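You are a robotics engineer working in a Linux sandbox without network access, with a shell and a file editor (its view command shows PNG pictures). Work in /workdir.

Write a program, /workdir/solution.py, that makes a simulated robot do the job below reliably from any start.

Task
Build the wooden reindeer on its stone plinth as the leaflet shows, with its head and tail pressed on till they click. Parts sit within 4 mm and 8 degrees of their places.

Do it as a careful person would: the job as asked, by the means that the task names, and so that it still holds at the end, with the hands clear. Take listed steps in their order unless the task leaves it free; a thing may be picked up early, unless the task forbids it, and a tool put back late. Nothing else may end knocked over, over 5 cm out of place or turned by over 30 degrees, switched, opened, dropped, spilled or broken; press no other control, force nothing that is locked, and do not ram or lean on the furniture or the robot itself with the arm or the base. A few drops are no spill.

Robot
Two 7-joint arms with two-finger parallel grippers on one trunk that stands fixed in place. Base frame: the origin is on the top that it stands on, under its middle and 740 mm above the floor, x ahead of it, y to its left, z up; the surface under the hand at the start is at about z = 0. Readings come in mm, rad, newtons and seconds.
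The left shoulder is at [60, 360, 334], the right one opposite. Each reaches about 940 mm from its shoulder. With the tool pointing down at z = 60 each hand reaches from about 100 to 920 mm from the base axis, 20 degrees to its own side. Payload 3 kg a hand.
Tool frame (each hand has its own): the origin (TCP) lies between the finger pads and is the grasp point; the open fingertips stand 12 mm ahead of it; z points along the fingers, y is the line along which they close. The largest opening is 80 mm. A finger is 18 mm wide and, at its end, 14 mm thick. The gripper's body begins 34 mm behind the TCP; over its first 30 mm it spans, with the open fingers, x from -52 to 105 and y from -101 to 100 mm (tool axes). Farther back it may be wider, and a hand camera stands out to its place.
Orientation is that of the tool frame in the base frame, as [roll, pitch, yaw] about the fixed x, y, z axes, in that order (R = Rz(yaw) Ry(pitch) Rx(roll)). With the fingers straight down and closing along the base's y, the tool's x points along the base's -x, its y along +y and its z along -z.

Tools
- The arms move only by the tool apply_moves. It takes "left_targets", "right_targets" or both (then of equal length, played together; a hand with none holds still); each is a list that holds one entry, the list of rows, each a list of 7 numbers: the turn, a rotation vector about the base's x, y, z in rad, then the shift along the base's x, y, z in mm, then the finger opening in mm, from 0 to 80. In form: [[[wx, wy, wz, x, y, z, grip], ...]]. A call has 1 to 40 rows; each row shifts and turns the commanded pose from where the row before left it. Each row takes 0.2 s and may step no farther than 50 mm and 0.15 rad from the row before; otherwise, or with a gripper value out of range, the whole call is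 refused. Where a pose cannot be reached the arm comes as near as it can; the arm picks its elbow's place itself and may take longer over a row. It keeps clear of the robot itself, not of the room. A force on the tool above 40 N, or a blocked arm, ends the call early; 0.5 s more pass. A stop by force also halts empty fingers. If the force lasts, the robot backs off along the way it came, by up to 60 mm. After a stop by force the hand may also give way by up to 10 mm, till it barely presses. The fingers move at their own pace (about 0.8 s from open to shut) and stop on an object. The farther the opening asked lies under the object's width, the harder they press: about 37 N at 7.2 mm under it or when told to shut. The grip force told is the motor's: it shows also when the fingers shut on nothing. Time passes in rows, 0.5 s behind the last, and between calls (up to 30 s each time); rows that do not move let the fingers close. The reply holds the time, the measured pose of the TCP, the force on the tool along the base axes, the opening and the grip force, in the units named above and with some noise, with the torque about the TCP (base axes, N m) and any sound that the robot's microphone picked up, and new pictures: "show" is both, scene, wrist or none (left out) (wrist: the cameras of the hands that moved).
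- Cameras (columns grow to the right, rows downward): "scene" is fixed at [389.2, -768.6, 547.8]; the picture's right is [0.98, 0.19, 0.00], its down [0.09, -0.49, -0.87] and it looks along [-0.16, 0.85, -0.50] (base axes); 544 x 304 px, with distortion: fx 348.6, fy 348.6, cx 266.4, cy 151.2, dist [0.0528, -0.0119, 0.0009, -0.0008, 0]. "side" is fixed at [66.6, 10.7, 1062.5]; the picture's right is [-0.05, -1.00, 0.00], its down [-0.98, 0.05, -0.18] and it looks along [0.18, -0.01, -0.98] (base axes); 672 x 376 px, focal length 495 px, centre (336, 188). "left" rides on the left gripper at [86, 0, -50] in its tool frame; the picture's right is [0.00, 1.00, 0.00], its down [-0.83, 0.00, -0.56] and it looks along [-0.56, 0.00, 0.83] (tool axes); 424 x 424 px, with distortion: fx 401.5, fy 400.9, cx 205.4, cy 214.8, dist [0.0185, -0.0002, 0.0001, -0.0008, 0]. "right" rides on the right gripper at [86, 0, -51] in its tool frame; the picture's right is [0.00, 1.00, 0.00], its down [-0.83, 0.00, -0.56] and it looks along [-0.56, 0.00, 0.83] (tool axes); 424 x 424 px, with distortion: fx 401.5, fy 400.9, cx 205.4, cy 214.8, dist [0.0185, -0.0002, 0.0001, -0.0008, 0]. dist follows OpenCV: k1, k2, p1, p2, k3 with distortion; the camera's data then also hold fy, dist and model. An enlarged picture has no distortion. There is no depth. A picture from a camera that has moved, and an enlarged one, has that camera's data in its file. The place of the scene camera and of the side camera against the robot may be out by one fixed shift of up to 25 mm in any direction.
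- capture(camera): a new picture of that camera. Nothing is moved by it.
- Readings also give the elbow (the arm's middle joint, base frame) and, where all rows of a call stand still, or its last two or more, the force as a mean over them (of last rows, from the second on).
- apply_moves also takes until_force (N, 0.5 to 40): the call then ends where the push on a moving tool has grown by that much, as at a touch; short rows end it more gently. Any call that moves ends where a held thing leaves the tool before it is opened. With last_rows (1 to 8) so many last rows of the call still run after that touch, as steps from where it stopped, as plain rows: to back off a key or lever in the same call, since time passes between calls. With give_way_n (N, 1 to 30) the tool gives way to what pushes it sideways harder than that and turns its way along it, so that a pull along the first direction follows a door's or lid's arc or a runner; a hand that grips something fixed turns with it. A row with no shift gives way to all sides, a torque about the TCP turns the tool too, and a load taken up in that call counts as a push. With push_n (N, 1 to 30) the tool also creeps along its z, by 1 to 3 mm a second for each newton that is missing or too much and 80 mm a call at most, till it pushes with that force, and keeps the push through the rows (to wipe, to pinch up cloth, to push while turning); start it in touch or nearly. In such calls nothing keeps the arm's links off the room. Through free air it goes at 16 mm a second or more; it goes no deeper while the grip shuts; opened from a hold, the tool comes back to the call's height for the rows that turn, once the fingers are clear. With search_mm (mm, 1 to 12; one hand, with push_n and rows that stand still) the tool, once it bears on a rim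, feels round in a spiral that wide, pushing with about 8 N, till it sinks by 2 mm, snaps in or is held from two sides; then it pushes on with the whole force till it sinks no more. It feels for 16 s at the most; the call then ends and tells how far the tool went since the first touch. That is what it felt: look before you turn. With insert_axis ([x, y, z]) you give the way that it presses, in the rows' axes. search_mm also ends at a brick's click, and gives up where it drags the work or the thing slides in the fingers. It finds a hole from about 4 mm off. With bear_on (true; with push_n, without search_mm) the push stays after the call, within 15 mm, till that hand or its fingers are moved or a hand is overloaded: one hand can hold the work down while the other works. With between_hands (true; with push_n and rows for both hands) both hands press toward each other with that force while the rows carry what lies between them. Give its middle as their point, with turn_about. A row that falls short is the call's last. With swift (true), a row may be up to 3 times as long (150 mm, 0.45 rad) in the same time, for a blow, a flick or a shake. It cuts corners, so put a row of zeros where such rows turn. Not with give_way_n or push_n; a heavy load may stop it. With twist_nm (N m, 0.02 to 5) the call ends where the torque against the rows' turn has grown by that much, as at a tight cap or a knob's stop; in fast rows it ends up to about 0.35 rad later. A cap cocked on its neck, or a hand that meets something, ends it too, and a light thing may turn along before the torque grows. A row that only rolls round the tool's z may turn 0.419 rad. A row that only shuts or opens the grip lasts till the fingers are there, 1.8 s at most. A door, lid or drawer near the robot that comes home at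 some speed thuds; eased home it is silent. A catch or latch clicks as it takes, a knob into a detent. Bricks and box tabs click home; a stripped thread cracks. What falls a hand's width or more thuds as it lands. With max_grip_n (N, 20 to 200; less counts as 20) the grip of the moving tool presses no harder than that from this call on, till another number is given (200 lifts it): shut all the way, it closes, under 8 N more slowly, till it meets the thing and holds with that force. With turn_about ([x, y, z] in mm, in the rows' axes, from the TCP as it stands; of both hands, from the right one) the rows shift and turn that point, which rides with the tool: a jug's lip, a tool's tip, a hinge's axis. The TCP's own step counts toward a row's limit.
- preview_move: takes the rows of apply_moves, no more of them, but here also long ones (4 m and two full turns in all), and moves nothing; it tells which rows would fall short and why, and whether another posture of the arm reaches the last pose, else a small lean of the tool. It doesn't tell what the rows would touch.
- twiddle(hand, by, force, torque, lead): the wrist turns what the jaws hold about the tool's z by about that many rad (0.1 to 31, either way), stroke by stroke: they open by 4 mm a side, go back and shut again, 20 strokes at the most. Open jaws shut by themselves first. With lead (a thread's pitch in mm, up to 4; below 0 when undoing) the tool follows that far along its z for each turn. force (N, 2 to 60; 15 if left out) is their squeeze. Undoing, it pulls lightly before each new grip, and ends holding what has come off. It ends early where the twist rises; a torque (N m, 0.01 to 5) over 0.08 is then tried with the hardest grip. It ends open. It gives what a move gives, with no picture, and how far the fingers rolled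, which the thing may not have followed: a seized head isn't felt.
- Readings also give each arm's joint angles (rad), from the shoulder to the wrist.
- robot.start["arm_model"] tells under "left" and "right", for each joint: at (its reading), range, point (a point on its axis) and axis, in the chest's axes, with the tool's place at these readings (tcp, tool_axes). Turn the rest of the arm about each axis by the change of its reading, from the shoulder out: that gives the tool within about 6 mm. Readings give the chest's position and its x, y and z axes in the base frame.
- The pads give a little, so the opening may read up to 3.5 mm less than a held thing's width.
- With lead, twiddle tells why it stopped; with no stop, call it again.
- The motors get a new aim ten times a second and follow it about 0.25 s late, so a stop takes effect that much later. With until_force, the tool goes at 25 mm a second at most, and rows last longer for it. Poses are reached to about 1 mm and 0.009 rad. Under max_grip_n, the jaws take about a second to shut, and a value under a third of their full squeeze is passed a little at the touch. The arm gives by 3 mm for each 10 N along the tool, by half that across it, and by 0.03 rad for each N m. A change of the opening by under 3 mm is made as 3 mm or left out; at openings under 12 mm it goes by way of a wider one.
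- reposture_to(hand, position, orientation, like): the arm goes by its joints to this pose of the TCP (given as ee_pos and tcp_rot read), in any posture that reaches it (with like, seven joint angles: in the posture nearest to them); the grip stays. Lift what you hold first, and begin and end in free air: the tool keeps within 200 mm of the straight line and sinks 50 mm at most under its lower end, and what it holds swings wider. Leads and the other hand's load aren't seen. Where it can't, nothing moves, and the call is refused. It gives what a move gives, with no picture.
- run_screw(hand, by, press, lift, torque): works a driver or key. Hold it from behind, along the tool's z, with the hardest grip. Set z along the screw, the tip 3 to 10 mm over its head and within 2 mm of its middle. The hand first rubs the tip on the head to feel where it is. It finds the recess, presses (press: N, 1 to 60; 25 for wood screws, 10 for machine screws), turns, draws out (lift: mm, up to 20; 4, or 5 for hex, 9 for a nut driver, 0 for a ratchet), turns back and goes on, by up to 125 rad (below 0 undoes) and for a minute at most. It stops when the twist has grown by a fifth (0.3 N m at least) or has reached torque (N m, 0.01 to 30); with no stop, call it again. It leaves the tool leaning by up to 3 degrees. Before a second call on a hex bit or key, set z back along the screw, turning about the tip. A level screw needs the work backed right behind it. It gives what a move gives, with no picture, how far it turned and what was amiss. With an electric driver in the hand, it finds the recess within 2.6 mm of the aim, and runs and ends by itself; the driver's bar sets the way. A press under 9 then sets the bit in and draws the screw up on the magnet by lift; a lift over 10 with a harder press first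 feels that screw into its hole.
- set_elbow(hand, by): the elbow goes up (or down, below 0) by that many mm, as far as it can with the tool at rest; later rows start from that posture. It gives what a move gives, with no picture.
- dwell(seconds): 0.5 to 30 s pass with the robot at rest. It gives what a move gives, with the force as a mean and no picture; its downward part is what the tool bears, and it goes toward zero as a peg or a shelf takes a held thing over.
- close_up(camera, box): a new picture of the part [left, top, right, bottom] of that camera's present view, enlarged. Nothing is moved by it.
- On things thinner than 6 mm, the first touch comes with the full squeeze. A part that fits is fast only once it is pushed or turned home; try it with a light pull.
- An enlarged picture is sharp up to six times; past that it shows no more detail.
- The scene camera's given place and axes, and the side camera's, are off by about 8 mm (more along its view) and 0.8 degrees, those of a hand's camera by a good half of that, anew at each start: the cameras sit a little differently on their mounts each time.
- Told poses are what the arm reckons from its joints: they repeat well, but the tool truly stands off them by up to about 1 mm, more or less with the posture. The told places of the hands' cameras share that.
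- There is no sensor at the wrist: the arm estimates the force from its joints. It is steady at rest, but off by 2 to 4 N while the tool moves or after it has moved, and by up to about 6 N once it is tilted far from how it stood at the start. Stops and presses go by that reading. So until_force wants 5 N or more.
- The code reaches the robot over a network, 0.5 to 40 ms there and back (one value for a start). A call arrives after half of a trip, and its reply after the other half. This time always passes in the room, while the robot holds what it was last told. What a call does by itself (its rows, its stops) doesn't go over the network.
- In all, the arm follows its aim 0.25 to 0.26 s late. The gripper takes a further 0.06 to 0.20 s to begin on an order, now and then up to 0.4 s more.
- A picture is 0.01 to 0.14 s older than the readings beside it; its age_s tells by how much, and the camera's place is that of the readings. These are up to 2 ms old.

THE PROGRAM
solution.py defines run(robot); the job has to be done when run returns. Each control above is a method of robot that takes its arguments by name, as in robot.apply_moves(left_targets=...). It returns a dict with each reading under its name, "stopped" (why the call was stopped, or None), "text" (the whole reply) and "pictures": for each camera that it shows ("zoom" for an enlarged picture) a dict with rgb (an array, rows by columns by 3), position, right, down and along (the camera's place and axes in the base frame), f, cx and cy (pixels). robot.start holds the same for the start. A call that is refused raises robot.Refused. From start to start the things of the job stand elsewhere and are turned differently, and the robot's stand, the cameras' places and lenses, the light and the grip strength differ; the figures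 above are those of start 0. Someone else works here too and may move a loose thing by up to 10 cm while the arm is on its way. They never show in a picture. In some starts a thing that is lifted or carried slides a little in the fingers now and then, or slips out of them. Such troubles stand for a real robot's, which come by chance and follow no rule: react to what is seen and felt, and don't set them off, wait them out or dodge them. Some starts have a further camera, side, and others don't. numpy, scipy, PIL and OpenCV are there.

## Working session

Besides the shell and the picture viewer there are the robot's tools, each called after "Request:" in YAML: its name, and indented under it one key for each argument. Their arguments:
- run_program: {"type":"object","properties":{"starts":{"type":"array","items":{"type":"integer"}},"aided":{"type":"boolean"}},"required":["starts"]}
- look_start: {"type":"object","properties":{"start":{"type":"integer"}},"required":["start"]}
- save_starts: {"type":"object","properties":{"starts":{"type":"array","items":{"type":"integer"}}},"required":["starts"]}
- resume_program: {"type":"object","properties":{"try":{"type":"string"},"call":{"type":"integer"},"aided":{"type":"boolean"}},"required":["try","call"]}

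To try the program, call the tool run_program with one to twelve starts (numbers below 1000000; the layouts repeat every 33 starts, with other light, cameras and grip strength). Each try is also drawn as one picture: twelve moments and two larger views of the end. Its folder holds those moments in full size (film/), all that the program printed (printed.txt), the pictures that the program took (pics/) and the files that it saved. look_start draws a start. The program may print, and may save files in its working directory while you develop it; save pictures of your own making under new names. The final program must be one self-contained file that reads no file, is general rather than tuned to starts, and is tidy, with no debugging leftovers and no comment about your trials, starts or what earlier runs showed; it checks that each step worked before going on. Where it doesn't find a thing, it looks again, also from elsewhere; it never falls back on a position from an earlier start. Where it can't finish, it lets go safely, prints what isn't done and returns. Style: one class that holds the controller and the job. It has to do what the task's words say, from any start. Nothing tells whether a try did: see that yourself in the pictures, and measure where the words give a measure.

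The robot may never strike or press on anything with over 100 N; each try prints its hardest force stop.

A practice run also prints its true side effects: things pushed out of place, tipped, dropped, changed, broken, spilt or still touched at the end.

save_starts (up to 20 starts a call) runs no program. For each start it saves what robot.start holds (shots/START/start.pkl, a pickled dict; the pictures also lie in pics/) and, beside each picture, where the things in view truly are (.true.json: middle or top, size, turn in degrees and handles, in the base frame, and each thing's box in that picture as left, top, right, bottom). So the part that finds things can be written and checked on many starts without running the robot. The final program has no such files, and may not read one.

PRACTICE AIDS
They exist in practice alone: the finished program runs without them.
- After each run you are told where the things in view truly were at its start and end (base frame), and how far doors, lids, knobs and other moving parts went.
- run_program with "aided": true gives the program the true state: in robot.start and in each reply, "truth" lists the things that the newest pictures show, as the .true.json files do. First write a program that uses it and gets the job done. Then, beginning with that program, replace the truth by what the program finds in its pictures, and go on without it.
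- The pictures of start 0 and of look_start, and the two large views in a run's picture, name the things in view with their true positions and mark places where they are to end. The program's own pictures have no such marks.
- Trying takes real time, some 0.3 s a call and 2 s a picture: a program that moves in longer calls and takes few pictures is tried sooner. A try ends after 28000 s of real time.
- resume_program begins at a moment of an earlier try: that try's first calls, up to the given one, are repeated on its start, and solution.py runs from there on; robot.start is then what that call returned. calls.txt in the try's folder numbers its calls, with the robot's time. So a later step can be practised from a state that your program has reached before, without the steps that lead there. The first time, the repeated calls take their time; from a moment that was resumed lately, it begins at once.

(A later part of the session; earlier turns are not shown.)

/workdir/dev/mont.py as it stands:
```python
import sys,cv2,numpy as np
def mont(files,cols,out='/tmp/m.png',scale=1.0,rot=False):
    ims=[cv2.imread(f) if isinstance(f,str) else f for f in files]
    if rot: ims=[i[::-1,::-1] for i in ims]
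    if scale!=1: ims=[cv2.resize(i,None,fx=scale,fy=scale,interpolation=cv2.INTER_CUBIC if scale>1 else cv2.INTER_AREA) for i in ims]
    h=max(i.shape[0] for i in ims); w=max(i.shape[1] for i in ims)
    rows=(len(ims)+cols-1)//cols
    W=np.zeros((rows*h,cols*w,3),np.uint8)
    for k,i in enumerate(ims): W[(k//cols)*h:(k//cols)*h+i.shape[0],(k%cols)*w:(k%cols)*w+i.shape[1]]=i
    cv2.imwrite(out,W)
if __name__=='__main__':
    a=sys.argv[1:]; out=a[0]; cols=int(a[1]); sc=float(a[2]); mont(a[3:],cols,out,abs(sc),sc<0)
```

```bash
cd /workdir/dev; cat > cam0.py <<'E'
import numpy as np, cv2
def project(p,X):
    d=np.asarray(X,float)-p['position']
    z=d@p['along']; x=d@p['right']/z; y=d@p['down']/z
    if p.get('dist') is not None:
        k1,k2,p1,p2,k3=p['dist']; r=x*x+y*y; s=1+k1*r+k2*r*r
        x,y=x*s+2*p1*x*y+p2*(r+2*x*x),y*s+p1*(r+2*y*y)+2*p2*x*y
    return np.stack([p['f']*x+p['cx'],p.get('fy',p['f'])*y+p['cy']],-1)
def topview(p,x0,x1,y0,y1,s,z=0,grid=100):
    xs=np.arange(x1,x0,-s); ys=np.arange(y1,y0,-s)
    X=np.stack([*np.meshgrid(xs,ys,indexing='ij'),np.full((len(xs),len(ys)),z)],-1)
    uv=project(p,X).astype(np.float32)
    im=cv2.remap(p['rgb'][...,::-1].copy(),uv[...,0],uv[...,1],cv2.INTER_LINEAR)
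    if grid:
        for x in range(int(x0//grid*grid),int(x1),grid):
            cv2.line(im,(0,int((x1-x)/s)),(12,int((x1-x)/s)),(0,255,255)); cv2.putText(im,str(x),(12,int((x1-x)/s)+4),0,0.35,(0,0,255))
            for y in range(int(y0//grid*grid),int(y1),grid):
                cv2.circle(im,(int((y1-y)/s),int((x1-x)/s)),1,(0,255,255),-1)
        for y in range(int(y0//grid*grid),int(y1),grid*2): cv2.putText(im,str(y),(int((y1-y)/s)-12,10),0,0.35,(0,0,255))
    return im
E
python3 - <<'E'
import pickle
from cam0 import *; from mont import mont
ims=[]
for s,c in ((0,'side'),(7,'side'),(3,'side'),(14,'scene'),(2,'scene'),(8,'scene')):
    d=pickle.load(open(f'../shots/{s}/start.pkl','rb'))
    ims.append(topview(d['pictures'][c],-200,900,-800,900,2))
mont(ims,2)
E
```

```text
(no output)
```

View /tmp/m.png

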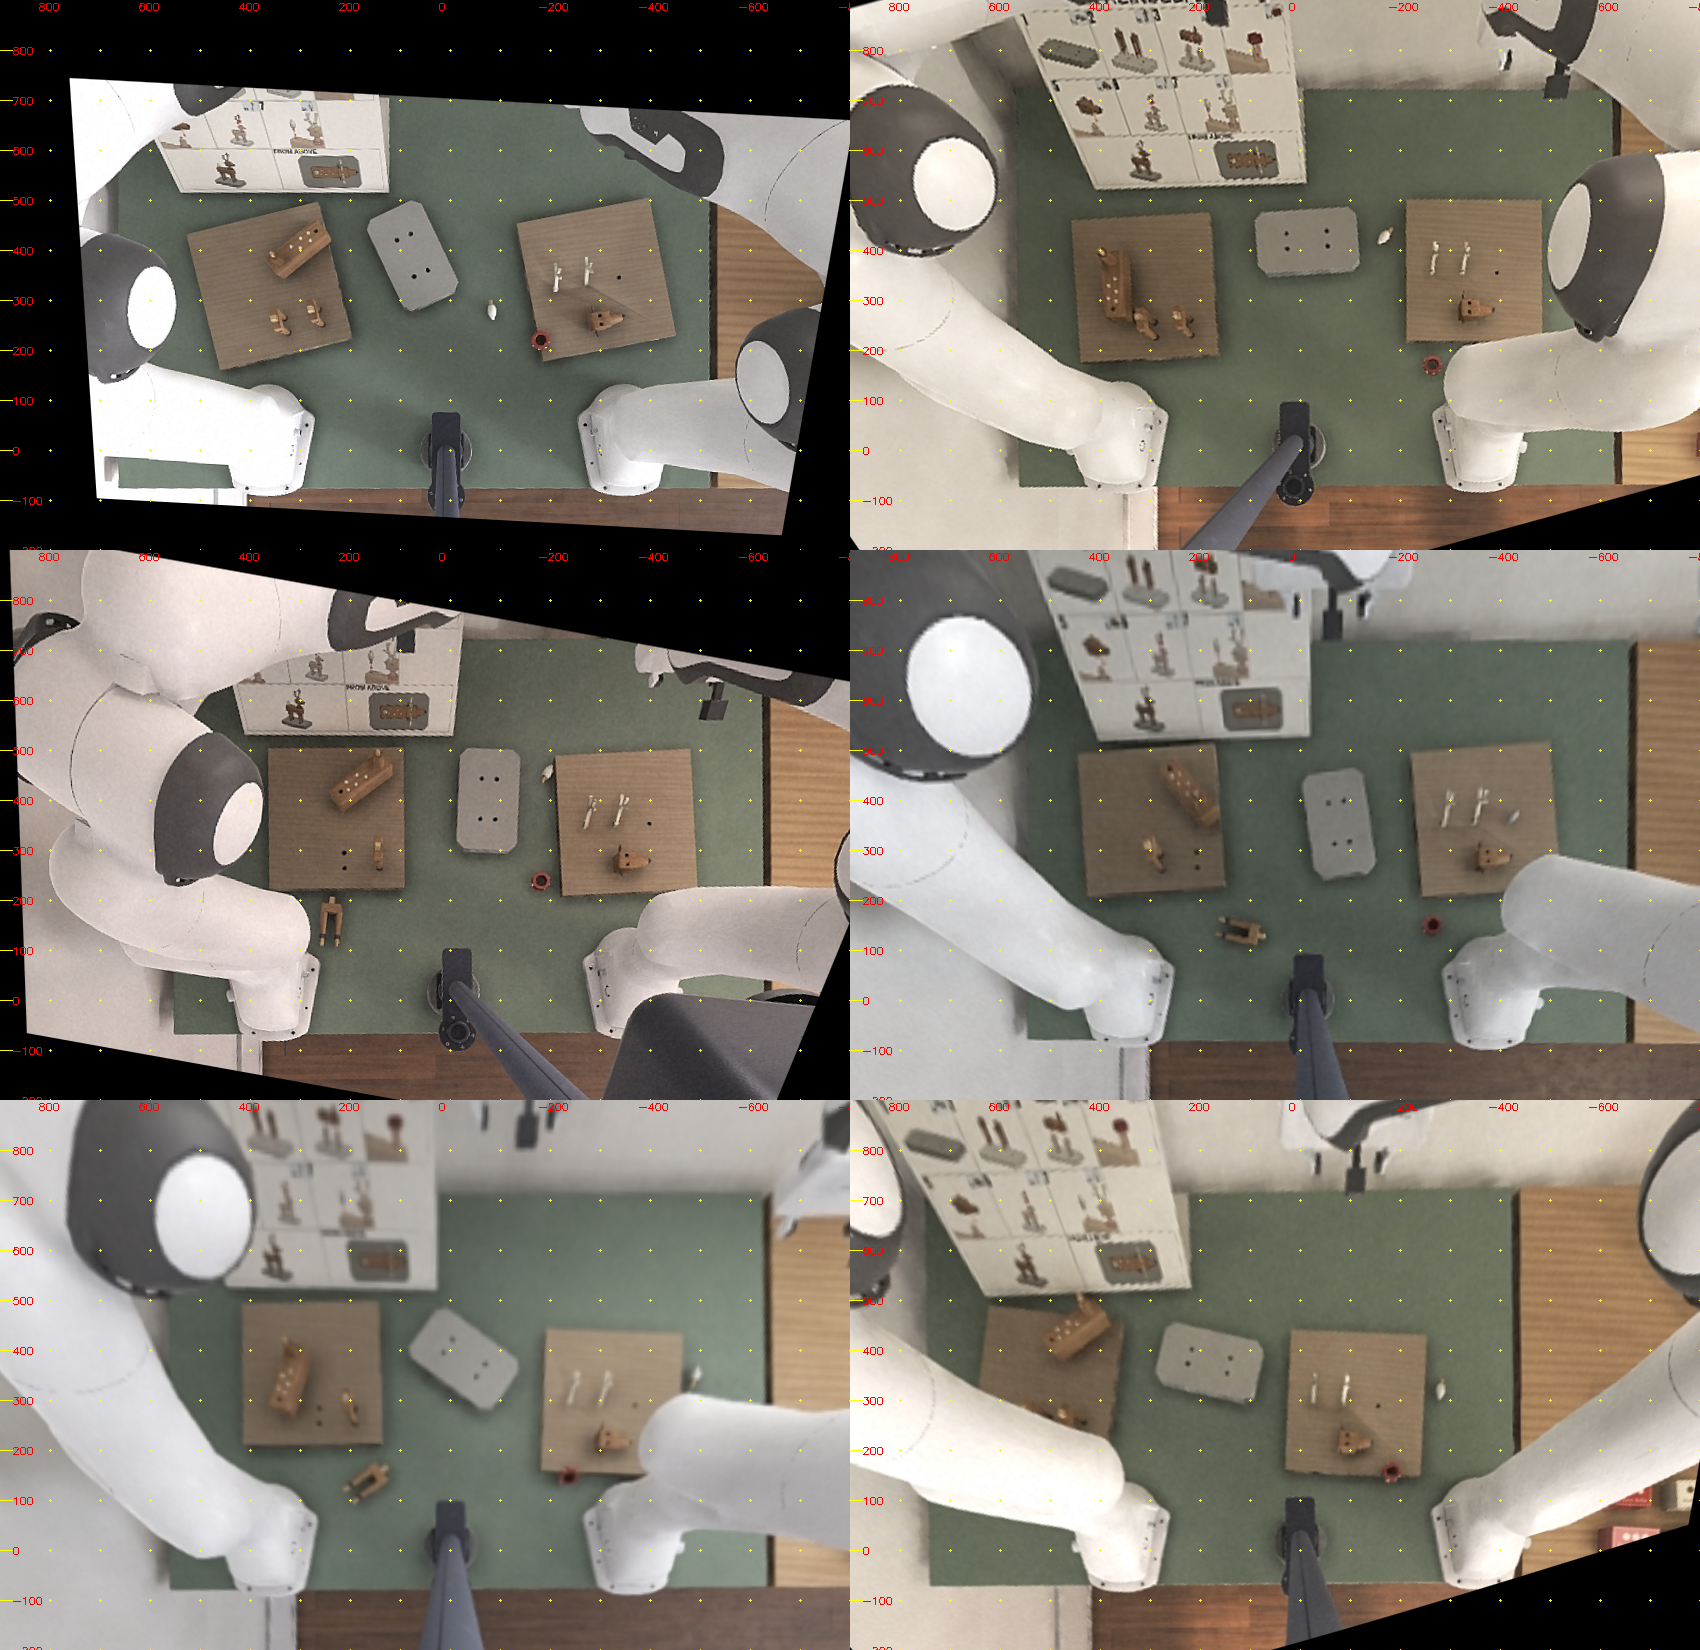

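```bash
cd /workdir; cat > dev/base.py <<'E'
import numpy as np, cv2, pickle, math, time
from scipy.spatial.transform import Rotation as Rot
np.set_printoptions(precision=3,suppress=True,linewidth=170)
def Rz(a): return Rot.from_euler('z',a).as_matrix()
def Ry(a): return Rot.from_euler('y',a).as_matrix()
def Rx(a): return Rot.from_euler('x',a).as_matrix()
DOWN=np.diag([-1.,1,-1])
def skew(a): return np.array([[0,-a[2],a[1]],[a[2],0,-a[0]],[-a[1],a[0],0]])
def mkarm(m,chest):
    ax=np.array(m['axis']); ax/=np.linalg.norm(ax,axis=1)[:,None]
    u,_,v=np.linalg.svd(np.array(m['tool_axes']).T)
    return dict(at=np.array(m['at']),lo=np.array(m['range'])[:,0],hi=np.array(m['range'])[:,1],pt=np.array(m['point'])+chest,ax=ax,K=np.array([skew(a) for a in ax]),tcp=np.array(m['tcp'])+chest,R=u@v)
def fk(a,q):
    n=len(q); R=np.tile(np.eye(3),(n,1,1)); t=np.zeros((n,3)); P=np.empty((n,7,3)); A=np.empty((n,7,3))
    d=q-a['at']; s=np.sin(d); c=1-np.cos(d)
    for i in range(7):
        P[:,i]=R@a['pt'][i]+t; A[:,i]=R@a['ax'][i]; K=a['K'][i]
        R=R@(np.eye(3)+s[:,i,None,None]*K+c[:,i,None,None]*(K@K)); t=P[:,i]-R@a['pt'][i]
    return R@a['tcp']+t,R@a['R'],P,A
def ik(a,p,R,q,it=35,margin=0.1):
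    q=q.copy(); lo=a['lo']+margin; hi=a['hi']-margin
    for k in range(it):
        x,Q,P,A=fk(a,q)
        e=np.hstack([(p-x)/300,Rot.from_matrix(R@Q.transpose(0,2,1)).as_rotvec()])
        n=np.linalg.norm(e,axis=1)
        e*=np.minimum(1,0.6/(n+1e-9))[:,None]
        J=np.concatenate([np.cross(A,x[:,None]-P)/300,A],2)
        for _ in range(2):
            d=(J@np.linalg.solve(J.transpose(0,2,1)@J+2e-3*np.eye(6),e[...,None]))[...,0]
            J=J*~(((q<=lo)&(d<0))|((q>=hi)&(d>0)))[...,None]
        q=np.clip(q+d,lo,hi)
    return q,n<2e-3
HANDS=np.array([[0,0,-250,48],[0,0,-207,55],[0,0,-160,52],[0,0,-120,50]]+[[0,y,-66,36] for y in(-70,-35,0,35,70)]+[[88,0,-52,26],[55,0,-65,20],[-35,0,-55,22],[0,45,-5,20],[0,-45,-5,20]],float)
def spheres(a,q):
    x,R,P,A=fk(a,q); S=P[:,1];W=P[:,4];U=P[:,2];E=P[:,3]
    f=A[:,4]*np.sign(((W-E)*A[:,4]).sum(1))[:,None]
    c=[S+65*A[:,1],S-65*A[:,1],S+.35*(U-S),S+.7*(U-S),E+50*A[:,3],E-50*A[:,3],W-290*f,W-200*f,W-100*f,W,W+70*A[:,5],W-70*A[:,5]]
    r=[65,65,62,62,60,60,60,60,62,58,52,52]
    C=np.concatenate([np.stack(c,1),x[:,None]+HANDS[:,:3]@R.transpose(0,2,1)],1)
    return C,np.r_[r,HANDS[:,3]]
def boxd(C,lo,hi):
    d=np.maximum(np.array(lo)-C,C-np.array(hi)); return np.linalg.norm(np.maximum(d,0),axis=-1)+np.minimum(d.max(-1),0)
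NOM=np.array([0,-0.2,0,2.3,0,0.9,0])
class B:
    def __init__(s,robot):
        s.r=robot; s.last=robot.start; s.grip={h:s.last[h+'_finger_gap'] for h in('left','right')}
        m=robot.start.get('arm_model')
        s.arm={h:mkarm(m[h],np.array(s.last['chest position'])) for h in s.grip}
        s.rng=np.random.default_rng(0); s.floor=125
        s.mount={}
        for h in s.grip:
            p,R=s.pose(h); c=s.last['pictures'][h]
            s.mount[h]=(R.T@(c['position']-p),R.T@np.array([c['right'],c['down'],c['along']]).T)
    def pose(s,h):
        return np.array(s.last[h+'_ee_pos'],float),Rot.from_euler('xyz',s.last[h+'_tcp_rot']).as_matrix()
    def q(s,h): return np.array(s.last[h+'_joint angles'])
    def clear(s,h,q):
        C,r=spheres(s.arm[h],q); o='left' if h=='right' else 'right'
        d=np.minimum(np.minimum(C[...,2]-s.floor,700-C[...,0]),600-C[...,1])
        d=np.minimum(d,boxd(C,[520,0,0],[720,640,265])); d=np.minimum(d,boxd(C,[-120,-30,0],[15,30,900]))
        d=(d-r)[:,2:].min(1)
        O,ro=spheres(s.arm[o],s.q(o)[None]); O=np.vstack([O[0]]+[[60,y,z] for y in (-360,360) for z in(60,150,240)]); ro=np.r_[ro,[85,75,70]*2]
        d=np.minimum(d,(np.linalg.norm(C[:,3:,None]-O,axis=-1)-r[3:,None]-ro).min((1,2)))
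        d=np.minimum(d,(np.linalg.norm(C[:,9:,None]-C[:,None,:3],axis=-1)-r[9:,None]-r[:3]).min((1,2)))
        return d
    def best(s,h,ps,Rs,extra=None,ns=12):
        a=s.arm[h]; n=len(ps)
        seeds=np.vstack([s.q(h),NOM,NOM+s.rng.normal(size=(ns-2,7))*[.7,.4,.7,.3,1.2,.6,1.2]])
        q0=np.clip(np.tile(seeds,(n,1)),a['lo']+.1,a['hi']-.1)
        q,ok=ik(a,np.repeat(ps,ns,0),np.repeat(Rs,ns,0),q0)
        c=s.clear(h,q); cost=(((q-NOM)*[.6,.8,.8,.3,.6,.4,.3])**2).sum(1)+0.3*np.abs(q-s.q(h)).max(1)+np.maximum(0,40-c)/20
        if extra is not None: cost+=np.repeat(extra,ns)
        cost[~ok|(c<5)]=np.inf; i=np.argmin(cost)
        if not np.isfinite(cost[i]): return None
        return ps[i//ns],Rs[i//ns],q[i]
    def repost(s,h,p,R,q):
        t=s.last['time_s']
        try: s.last=s.r.reposture_to(hand=h,position=list(map(float,p)),orientation=list(map(float,Rot.from_matrix(R).as_euler('xyz'))),like=list(map(float,q)))
        except s.r.Refused as e: print('REFUSED',h,p,q,e); return False
        x,Q=s.pose(h)
        print('rep',h,p.round(),'err',(x-p).round(1),Rot.from_matrix(Q@R.T).as_rotvec(),'dq',(s.q(h)-q).round(2),'q',q.round(2),'dt %.1f'%(s.last['time_s']-t),s.last['stopped'],s.last[h+'_contact_force'])
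        return True
    def travel(s,h,p,R,extra=None):
        b=s.best(h,np.array(p,float).reshape(-1,3),np.array(R).reshape(-1,3,3),extra)
        if b is None: print('no posture',h); return False
        path=np.linspace(s.q(h),b[2],12)
        if s.clear(h,path).min()<0:
            print('via',s.clear(h,path).min())
            for k in range(300):
                v=np.clip((s.q(h)+b[2])/2+s.rng.normal(size=7)*0.15*(1+k/60),s.arm[h]['lo']+.1,s.arm[h]['hi']-.1)
                if s.clear(h,np.vstack([np.linspace(s.q(h),v,10)[1:],np.linspace(v,b[2],10)])).min()>2:
                    x,Q,_,_=fk(s.arm[h],v[None]); s.repost(h,x[0],Q[0],v); break
            else: print('no path'); return False
        return s.repost(h,*b)
    def view(s,h,t,az,el,dist,rolls=np.arange(0,360,20)):
        az,el=np.radians([az,el]); al=-np.array([np.cos(el)*np.cos(az),np.cos(el)*np.sin(az),np.sin(el)])
        ri=np.array([-np.sin(az),np.cos(az),0]); C0=np.array([ri,np.cross(al,ri),al]).T
        Rs=np.array([C0@Rz(np.radians(r))@s.mount[h][1].T for r in rolls]); ps=np.array(t)-al*dist-Rs@s.mount[h][0]
        return s.travel(h,ps,Rs)
    def zoom(s,h,name,t,size):
        p,R=s.pose(h); c=p+R@s.mount[h][0]; d=(R@s.mount[h][1]).T@(np.array(t)-c)
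        u=205.4+401.5*d[0]/d[2]; v=214.8+401*d[1]/d[2]; w=min(211,max(36,401*size/2/d[2]))
        u=np.clip(u,w,424-w); v=np.clip(v,w,424-w)
        r=s.r.close_up(camera=h,box=[int(u-w),int(v-w),int(u-w)+int(2*w),int(v-w)+int(2*w)]); r['hand']=h; r['state']={k:v for k,v in s.last.items() if k.startswith(h)}
        s.save(name,r)
    def rows(s,h,p,R,g=None,step=45,astep=0.14):
        p0,R0=s.pose(h); 
        if g is not None: s.grip[h]=g
        d=np.array(p,float)-p0; w=Rot.from_matrix(R@R0.T).as_rotvec()
        n=max(1,int(np.ceil(max(np.linalg.norm(d)/step,np.linalg.norm(w)/astep))))
        return [[*map(float,w/n),*map(float,d/n),float(s.grip[h])]]*n
    def go(s,h,p,R=None,g=None,step=45,astep=0.14,**k):
        if R is None: R=s.pose(h)[1]
        rows=s.rows(h,p,R,g,step,astep)
        for i in range(0,len(rows),40):
            s.last=s.r.apply_moves(**{h+'_targets':[rows[i:i+40]]},**k)
        q,Q=s.pose(h)
        print('go',h,np.round(p,1),'err',np.round(q-p,2),np.round(Rot.from_matrix(Q@R.T).as_rotvec(),4),s.last['stopped'],'F',s.last[h+'_contact_force'],'t',s.last['time_s'],'gap',s.last[h+'_finger_gap'],s.last[h+'_grip_force'],'J',s.last[h+'_joint angles'])
        return s.last
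    def jaw(s,h,g,**k):
        s.grip[h]=g; s.last=s.r.apply_moves(**{h+'_targets':[[[0,0,0,0,0,0,g]]]},**k); print('jaw',h,g,s.last[h+'_finger_gap'],s.last[h+'_grip_force'],s.last[h+'_contact_force'],s.last['stopped'],s.last['time_s'])
    def save(s,name,rep):
        pickle.dump(rep,open(name+'.pkl','wb'))
        for c,p in rep['pictures'].items(): cv2.imwrite(f'{name}.png',p['rgb'][...,::-1])
E
cat dev/base.py > solution.py; cat >> solution.py <<'E'
def run(robot):
    b=B(robot); b.floor=105
    park={'left':[400,400,400],'right':[400,-450,400]}
    for h in park: b.go(h,[480,park[h][1],380],DOWN)
    k=0
    for h in ('left','right'):
        for az,el,d,ro in ((180,89,330,[0,180]),(180,56,300,[180]),(90,56,330,[180]),(270,56,330,[180]),(180,89,330,[90,270]),(135,70,400,[180]),(225,70,260,[180])):
            if b.view(h,[387,67,22],az,el,d,ro): b.zoom(h,f'pl{k}',[387,67,22],250)
            k+=1
        b.travel(h,park[h],DOWN)
    b.floor=60
    h='right'
    for name,t,size,views in (('head',[257,-317,34],100,((0,89,260),(11,35,300),(101,35,330),(-79,35,280),(-30,55,260))),('ant',[338,-213,50],100,((101,22,280),(11,35,260),(0,89,260))),('col',[217,-187,24],55,((0,89,250),(40,35,260))),('tail',[281,-92,8],55,((0,89,230),(98,45,230)))):
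        for i,(az,el,d) in enumerate(views):
            b.floor=85
            if b.view(h,t,az,el,d): b.zoom(h,f'{name}{i}',t,size)
    b.travel(h,park[h],DOWN)
    h='left'
    for name,t,size,views in (('body',[392,287,55],150,((0,89,300),(219,40,330),(129,40,330),(-51,45,300))),('leg',[265,250,60],120,((-76,25,300),(0,89,280),(14,45,300)))):
        for i,(az,el,d) in enumerate(views):
            b.floor=105
            if b.view(h,t,az,el,d): b.zoom(h,f'{name}{i}',t,size)
E
```

```text
(no output)
```

Request:
run_program:
  starts: [0]

```text
start 0: the program ran to its end; ended at 122 s after 71 calls; force stops 0; side effects: none; picture: runs/005_start0/film.png
truly, at the start (base frame, mm): stone plinth middle [387.0, 67.0, 11.0], turned -155.0 degrees; leg pair middle [265.0, 250.0, 53.0], turned -76.0 degrees; leg pair middle [248.0, 318.0, 53.0], turned -76.0 degrees; reindeer body middle [392.0, 287.0, 60.0], turned 129.0 degrees; red collar middle [217.0, -187.0, 24.0], turned 169.0 degrees; antler middle [338.0, -213.0, 44.0], turned -79.0 degrees; antler middle [349.0, -272.0, 44.0], turned -79.0 degrees; reindeer head middle [257.0, -317.0, 34.0], turned -79.0 degrees; white tail middle [281.0, -92.0, 8.0], turned -172.0 degrees; reindeer leaflet middle [615.0, 325.0, 133.0], turned -90.0 degrees; second reindeer parts board middle [340.0, -300.0, 13.0], turned -79.0 degrees; first reindeer parts board middle [326.0, 353.0, 9.0], turned -76.0 degrees
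truly, at the end (base frame, mm): stone plinth middle [387.0, 67.0, 11.0], turned -155.0 degrees; leg pair middle [265.0, 250.0, 53.0], turned -76.0 degrees; leg pair middle [248.0, 318.0, 53.0], turned -76.0 degrees; reindeer body middle [392.0, 287.0, 60.0], turned 129.0 degrees; red collar middle [217.0, -187.0, 24.0], turned 169.0 degrees; antler middle [338.0, -213.0, 44.0], turned -79.0 degrees; antler middle [349.0, -272.0, 44.0], turned -79.0 degrees; reindeer head middle [257.0, -317.0, 34.0], turned -79.0 degrees; white tail middle [281.0, -92.0, 8.0], turned -172.0 degrees; first reindeer parts board middle [326.0, 353.0, 9.0], turned -76.0 degrees; reindeer leaflet middle [615.0, 325.0, 133.0], turned -90.0 degrees; second reindeer parts board middle [340.0, -300.0, 13.0], turned -79.0 degrees
82.] err [-0.5  0.2  0. ] [ 0.001 -0.002 -0.006] dq [-0.   -0.    0.    0.    0.   -0.    0.01] q [ 0.48 -0.18  0.29  2.67  0.1   1.26 -0.01] dt 1.5 None [0.7, 0.4, 1.5]
rep right [ 295. -102.  154.] err [-0.4  0.4 -0.2] [-0.003  0.001  0.003] dq [ 0.05  0.   -0.04 -0.   -0.    0.    0.  ] q [ 0.59 -0.04  0.3   2.59 -0.13  1.01 -2.61] dt 4.2 None [-0.7, 0.4, 0.0]
rep right [291. -49. 146.] err [-0.1 -0.  -0.1] [ 0.001  0.002 -0.005] dq [ 0.04 -0.   -0.04 -0.    0.01 -0.   -0.01] q [ 0.71  0.17  0.3   2.36 -0.26  1.2  -0.21] dt 4.0 None [0.1, 0.3, -0.7]
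rep right [298. -15. 130.] err [ 0.1 -0.  -0.3] [ 0.001 -0.    -0.001] dq [ 0.01 -0.   -0.01  0.    0.   -0.   -0.  ] q [0.82 0.22 0.12 2.32 0.05 1.07 1.8 ] dt 3.5 None [1.0, -0.2, -0.4]
rep right [ 400. -450.  400.] err [-0.2 -0.5 -0.5] [0.002 0.002 0.001] dq [-0.  0.  0. -0.  0.  0. -0.] q [-0.1  -0.66 -0.13  2.51 -0.08  1.29 -0.18] dt 3.4 None [1.3, 1.6, -0.4]
rep left [389. 244. 266.] err [ 0.2 -0.4  0.3] [ 0.004 -0.002 -0.004] dq [-0.01 -0.    0.02  0.    0.   -0.   -0.  ] q [ 0.37 -0.38  0.22  2.66 -0.5   1.17 -0.91] dt 1.9 None [-1.4, 0.4, -0.4]
rep left [284. 151. 227.] err [0.  0.5 0.1] [ 0.002 -0.004 -0.   ] dq [-0.04 -0.    0.04  0.    0.   -0.   -0.  ] q [ 0.82 -0.21  0.18  2.6  -0.39  1.37  1.05] dt 3.4 None [-0.4, 0.4, 0.5]
via -1.4566742614726849
rep left [264. 391. 147.] err [ 0.6 -0.2  0.4] [ 0.004 -0.001  0.002] dq [ 0.01  0.   -0.01  0.   -0.   -0.    0.01] q [-0.45 -0.32  0.2   2.94  0.23  1.1  -0.1 ] dt 2.8 None [0.0, 2.3, 1.6]
rep left [305. 420. 241.] err [ 0.5 -0.1 -0. ] [ 0.001 -0.004  0.001] dq [-0.03 -0.04  0.03 -0.    0.02  0.04 -0.02] q [-1.29 -1.11  0.83  2.94  0.95  1.57 -1.78] dt 3.0 None [1.1, 1.4, 1.4]
no posture left
via -4.221201600567561
rep left [321. 182. 220.] err [ 0.1 -0.2 -0. ] [-0.001  0.002 -0.005] dq [ 0.03  0.   -0.03 -0.   -0.01  0.   -0.  ] q [-0.22 -0.14  0.81  2.47  0.08  1.45 -2.4 ] dt 2.7 None [-1.8, 2.2, 1.1]
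rep left [291.  78. 186.] err [ 0.5  0.1 -0.1] [0.003 0.003 0.001] dq [-0.16  0.    0.15 -0.    0.    0.   -0.  ] q [ 0.72 -0.02  0.32  2.49 -0.36  1.19 -2.97] dt 2.1 None [-0.7, 0.4, 0.3]
rep left [303. 223. 250.] err [ 0.1 -0.  -0.2] [ 0.004 -0.004  0.001] dq [-0.01  0.    0.01 -0.   -0.   -0.    0.  ] q [ 0.29 -0.33  0.27  2.6  -0.01  1.46 -0.18] dt 4.5 None [-1.8, 1.9, 0.9]
rep left [394. 252. 232.] err [0.9 0.  0.4] [ 0.001 -0.002  0.001] dq [-0.  0.  0. -0. -0. -0. -0.] q [ 0.36 -0.17  0.02  2.5  -0.13  1.27 -1.9 ] dt 3.1 None [-2.0, 1.6, 1.0]
```

```bash
cd /workdir/runs/005_start0; grep -c . printed.txt; grep -E "REF|no " printed.txt; ls *.png | tr '\n' ' '; python3 ../../dev/mont.py /tmp/m.png 4 1 head?.png ant?.png col?.png tail?.png body?.png leg?.png
```

```text
42
no posture left
ant0.png ant1.png ant2.png body0.png body1.png body2.png col0.png col1.png film.png head0.png head1.png head2.png head3.png head4.png leg0.png leg1.png leg2.png pl0.png pl1.png pl10.png pl11.png pl12.png pl13.png pl2.png pl3.png pl4.png pl5.png pl6.png pl7.png pl8.png pl9.png tail0.png tail1.png 
```

View /tmp/m.png

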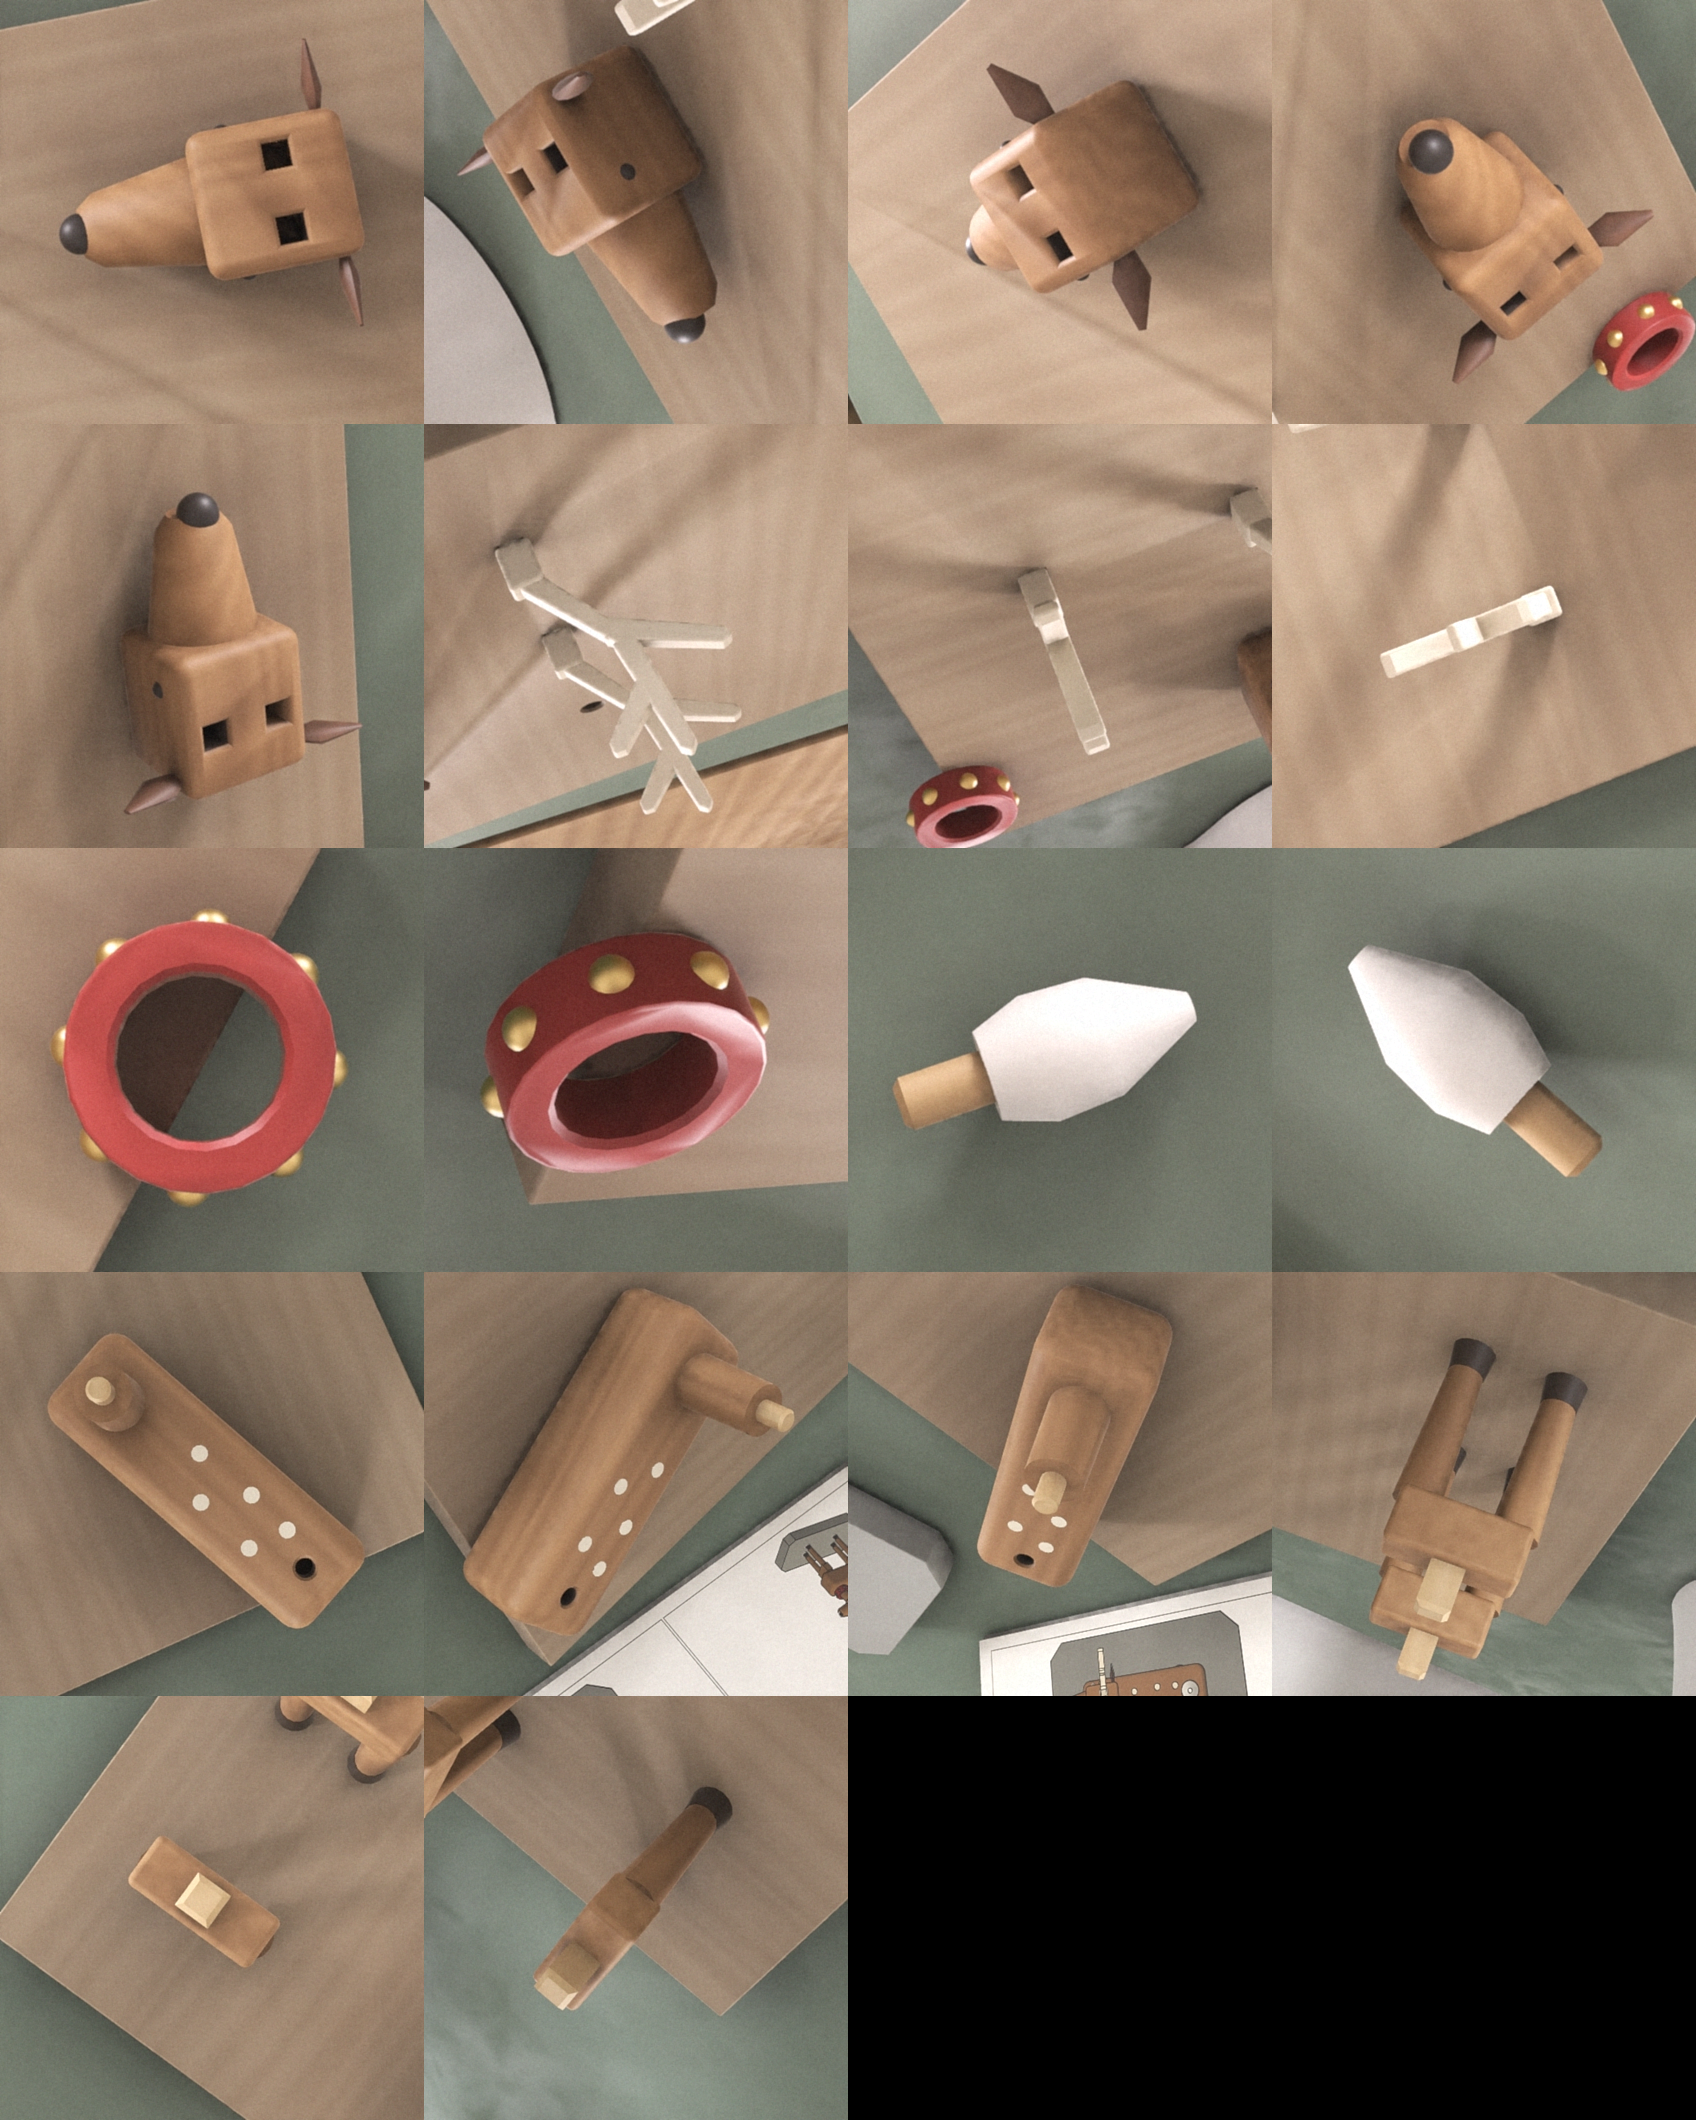

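```bash
cd /workdir/runs/005_start0; python3 ../../dev/mont.py /tmp/m.png 5 0.8 pl{0..13}.png; cd /workdir/dev; cat > calib0.py <<'E'
import pickle,numpy as np,cv2,sys
from scipy.optimize import least_squares
from scipy.spatial.transform import Rotation as Rot
from cam0 import project
np.set_printoptions(precision=3,suppress=True,linewidth=170)
def load(f):
    r=pickle.load(open(f,'rb')); p=r['pictures']['zoom']; p['hand']=r['hand']; p['state']=r['state']; return p
def corr(p,c):
    C=np.array([p['right'],p['down'],p['along']]).T; u,_,v=np.linalg.svd(C); C=u@v
    q=dict(p); q['position']=p['position']+C@c[:3]; C=C@Rot.from_rotvec(c[3:6]).as_matrix(); q['right'],q['down'],q['along']=C.T
    return q
def holes(p):
    g=cv2.GaussianBlur(p['rgb'].astype(np.float32).mean(2),(0,0),0.7)
    bg=cv2.morphologyEx(g,cv2.MORPH_CLOSE,cv2.getStructuringElement(cv2.MORPH_ELLIPSE,(31,31)))
    m=(g<0.8*bg).astype(np.uint8); n,l,st,c=cv2.connectedComponentsWithStats(m); out=[]
    for i in range(1,n):
        if 80<st[i,4]<600 and (g/bg)[l==i].min()<0.3 and st[i,4]>0.65*st[i,2]*st[i,3]:
            w=cv2.dilate((l==i).astype(np.uint8),np.ones((3,3)))*np.clip((0.92-g/bg)/0.25,0,1); yy,xx=np.mgrid[:424,:424]
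            out.append([(w*xx).sum()/w.sum(),(w*yy).sum()/w.sum(),np.sqrt(w.sum()/np.pi)*2])
    return np.array(out)
if __name__=='__main__':
    ps=[load(f'../runs/005_start0/pl{k}.pkl') for k in range(14)]
    def H(x):
        a,b=x[4:6]; return np.array([[a,b,0],[a,-b,0],[-a,b,0],[-a,-b,0]])@Rot.from_euler('z',x[3]).as_matrix().T+x[:3]
    x0=np.r_[387,67,22,np.radians(-155),38,14,np.zeros(12)]
    obs=[]
    for p in ps:
        h=holes(p); uv=project(p,H(x0)); d=np.linalg.norm(uv[:,None]-h[:,:2],axis=2); obs.append(h[d.argmin(1)]); print(len(h),d.min(1).round(1),obs[-1][:,2]*np.linalg.norm(p['position']-[387,67,22])/p['f'])
    def res(x):
        return np.concatenate([((project(corr(p,x[6:12] if p['hand']=='left' else x[12:18]),H(x))-o[:,:2])*np.linalg.norm(p['position']-[387,67,22])/p['f']).ravel() for p,o in zip(ps,obs)])
    r=least_squares(res,x0); print(r.x[:6],np.degrees(r.x[3]),r.x[6:9],np.degrees(r.x[9:12]),r.x[12:15],np.degrees(r.x[15:18])); print(r.fun.reshape(14,8))
    pickle.dump({'left':r.x[6:12],'right':r.x[12:18]},open('cal0.pkl','wb'))
E
python3 calib0.py
```

```text
4 [2.7 4.6 4.5 5.9] [9.459 9.105 9.176 9.007]
4 [7.9 7.2 5.1 4.3] [9.235 9.48  7.57  7.751]
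4 [6.3 7.8 5.  6.7] [8.411 9.01  8.878 9.464]
4 [4.7 2.7 5.2 3.7] [9.109 8.58  8.211 7.755]
4 [4.6 2.7 5.  3.6] [9.264 9.309 9.187 9.19 ]
4 [8.5 9.  5.2 5.6] [9.257 9.62  8.832 9.199]
4 [6.3 4.8 4.9 3.4] [9.503 9.441 8.369 8.255]
4 [1.1 4.3 6.5 8. ] [9.528 9.635 9.436 9.227]
4 [9.8 8.2 5.  2.7] [9.52  9.789 7.87  7.916]
4 [6.8 8.6 2.3 4.6] [8.577 9.018 9.111 9.623]
4 [5.8 2.8 7.7 5.7] [9.335 8.832 8.548 7.905]
4 [7.8 9.5 3.2 6.3] [9.594 9.699 9.418 9.287]
4 [11.  10.8  4.9  4.7] [9.425 9.804 8.865 9.291]
4 [8.5 6.2 5.7 3. ] [9.886 9.763 8.682 8.481]
[386.301  66.608  22.155  -2.696  39.944  14.999] -154.4528860457753 [  1.188   1.054 -10.201] [-0.03   0.265 -0.294] [ 0.431  1.785 -1.927] [0.164 0.435 0.051]
[[ 0.253 -0.298  0.269 -0.48   0.19  -0.488  0.2   -0.414]
 [ 0.024  0.272 -0.03   0.318 -0.029  0.264 -0.035  0.308]
 [ 0.172  0.208  0.23   0.207  0.253  0.303  0.337  0.268]
 [-0.054 -0.076 -0.056 -0.185 -0.177 -0.175 -0.098 -0.22 ]
 [-0.33  -0.198 -0.354 -0.215 -0.389 -0.203 -0.352 -0.054]
 [-0.024  0.156  0.026  0.195  0.001  0.184  0.002  0.18 ]
 [-0.035  0.109 -0.022 -0.004 -0.02   0.057  0.037 -0.045]
 [-0.115  0.373 -0.037  0.487 -0.057  0.499  0.047  0.435]
 [ 0.149 -0.287  0.035 -0.29   0.158 -0.31   0.235 -0.18 ]
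 [-0.546 -0.316 -0.455 -0.314 -0.446 -0.254 -0.656 -0.452]
 [ 0.112  0.216  0.128  0.193  0.241  0.074  0.267  0.111]
 [-0.172  0.06  -0.058  0.12  -0.043  0.043  0.028  0.107]
 [ 0.193 -0.087  0.095 -0.124  0.167 -0.086  0.195 -0.166]
 [ 0.049  0.131  0.194  0.024  0.1   -0.046  0.224  0.044]]
```

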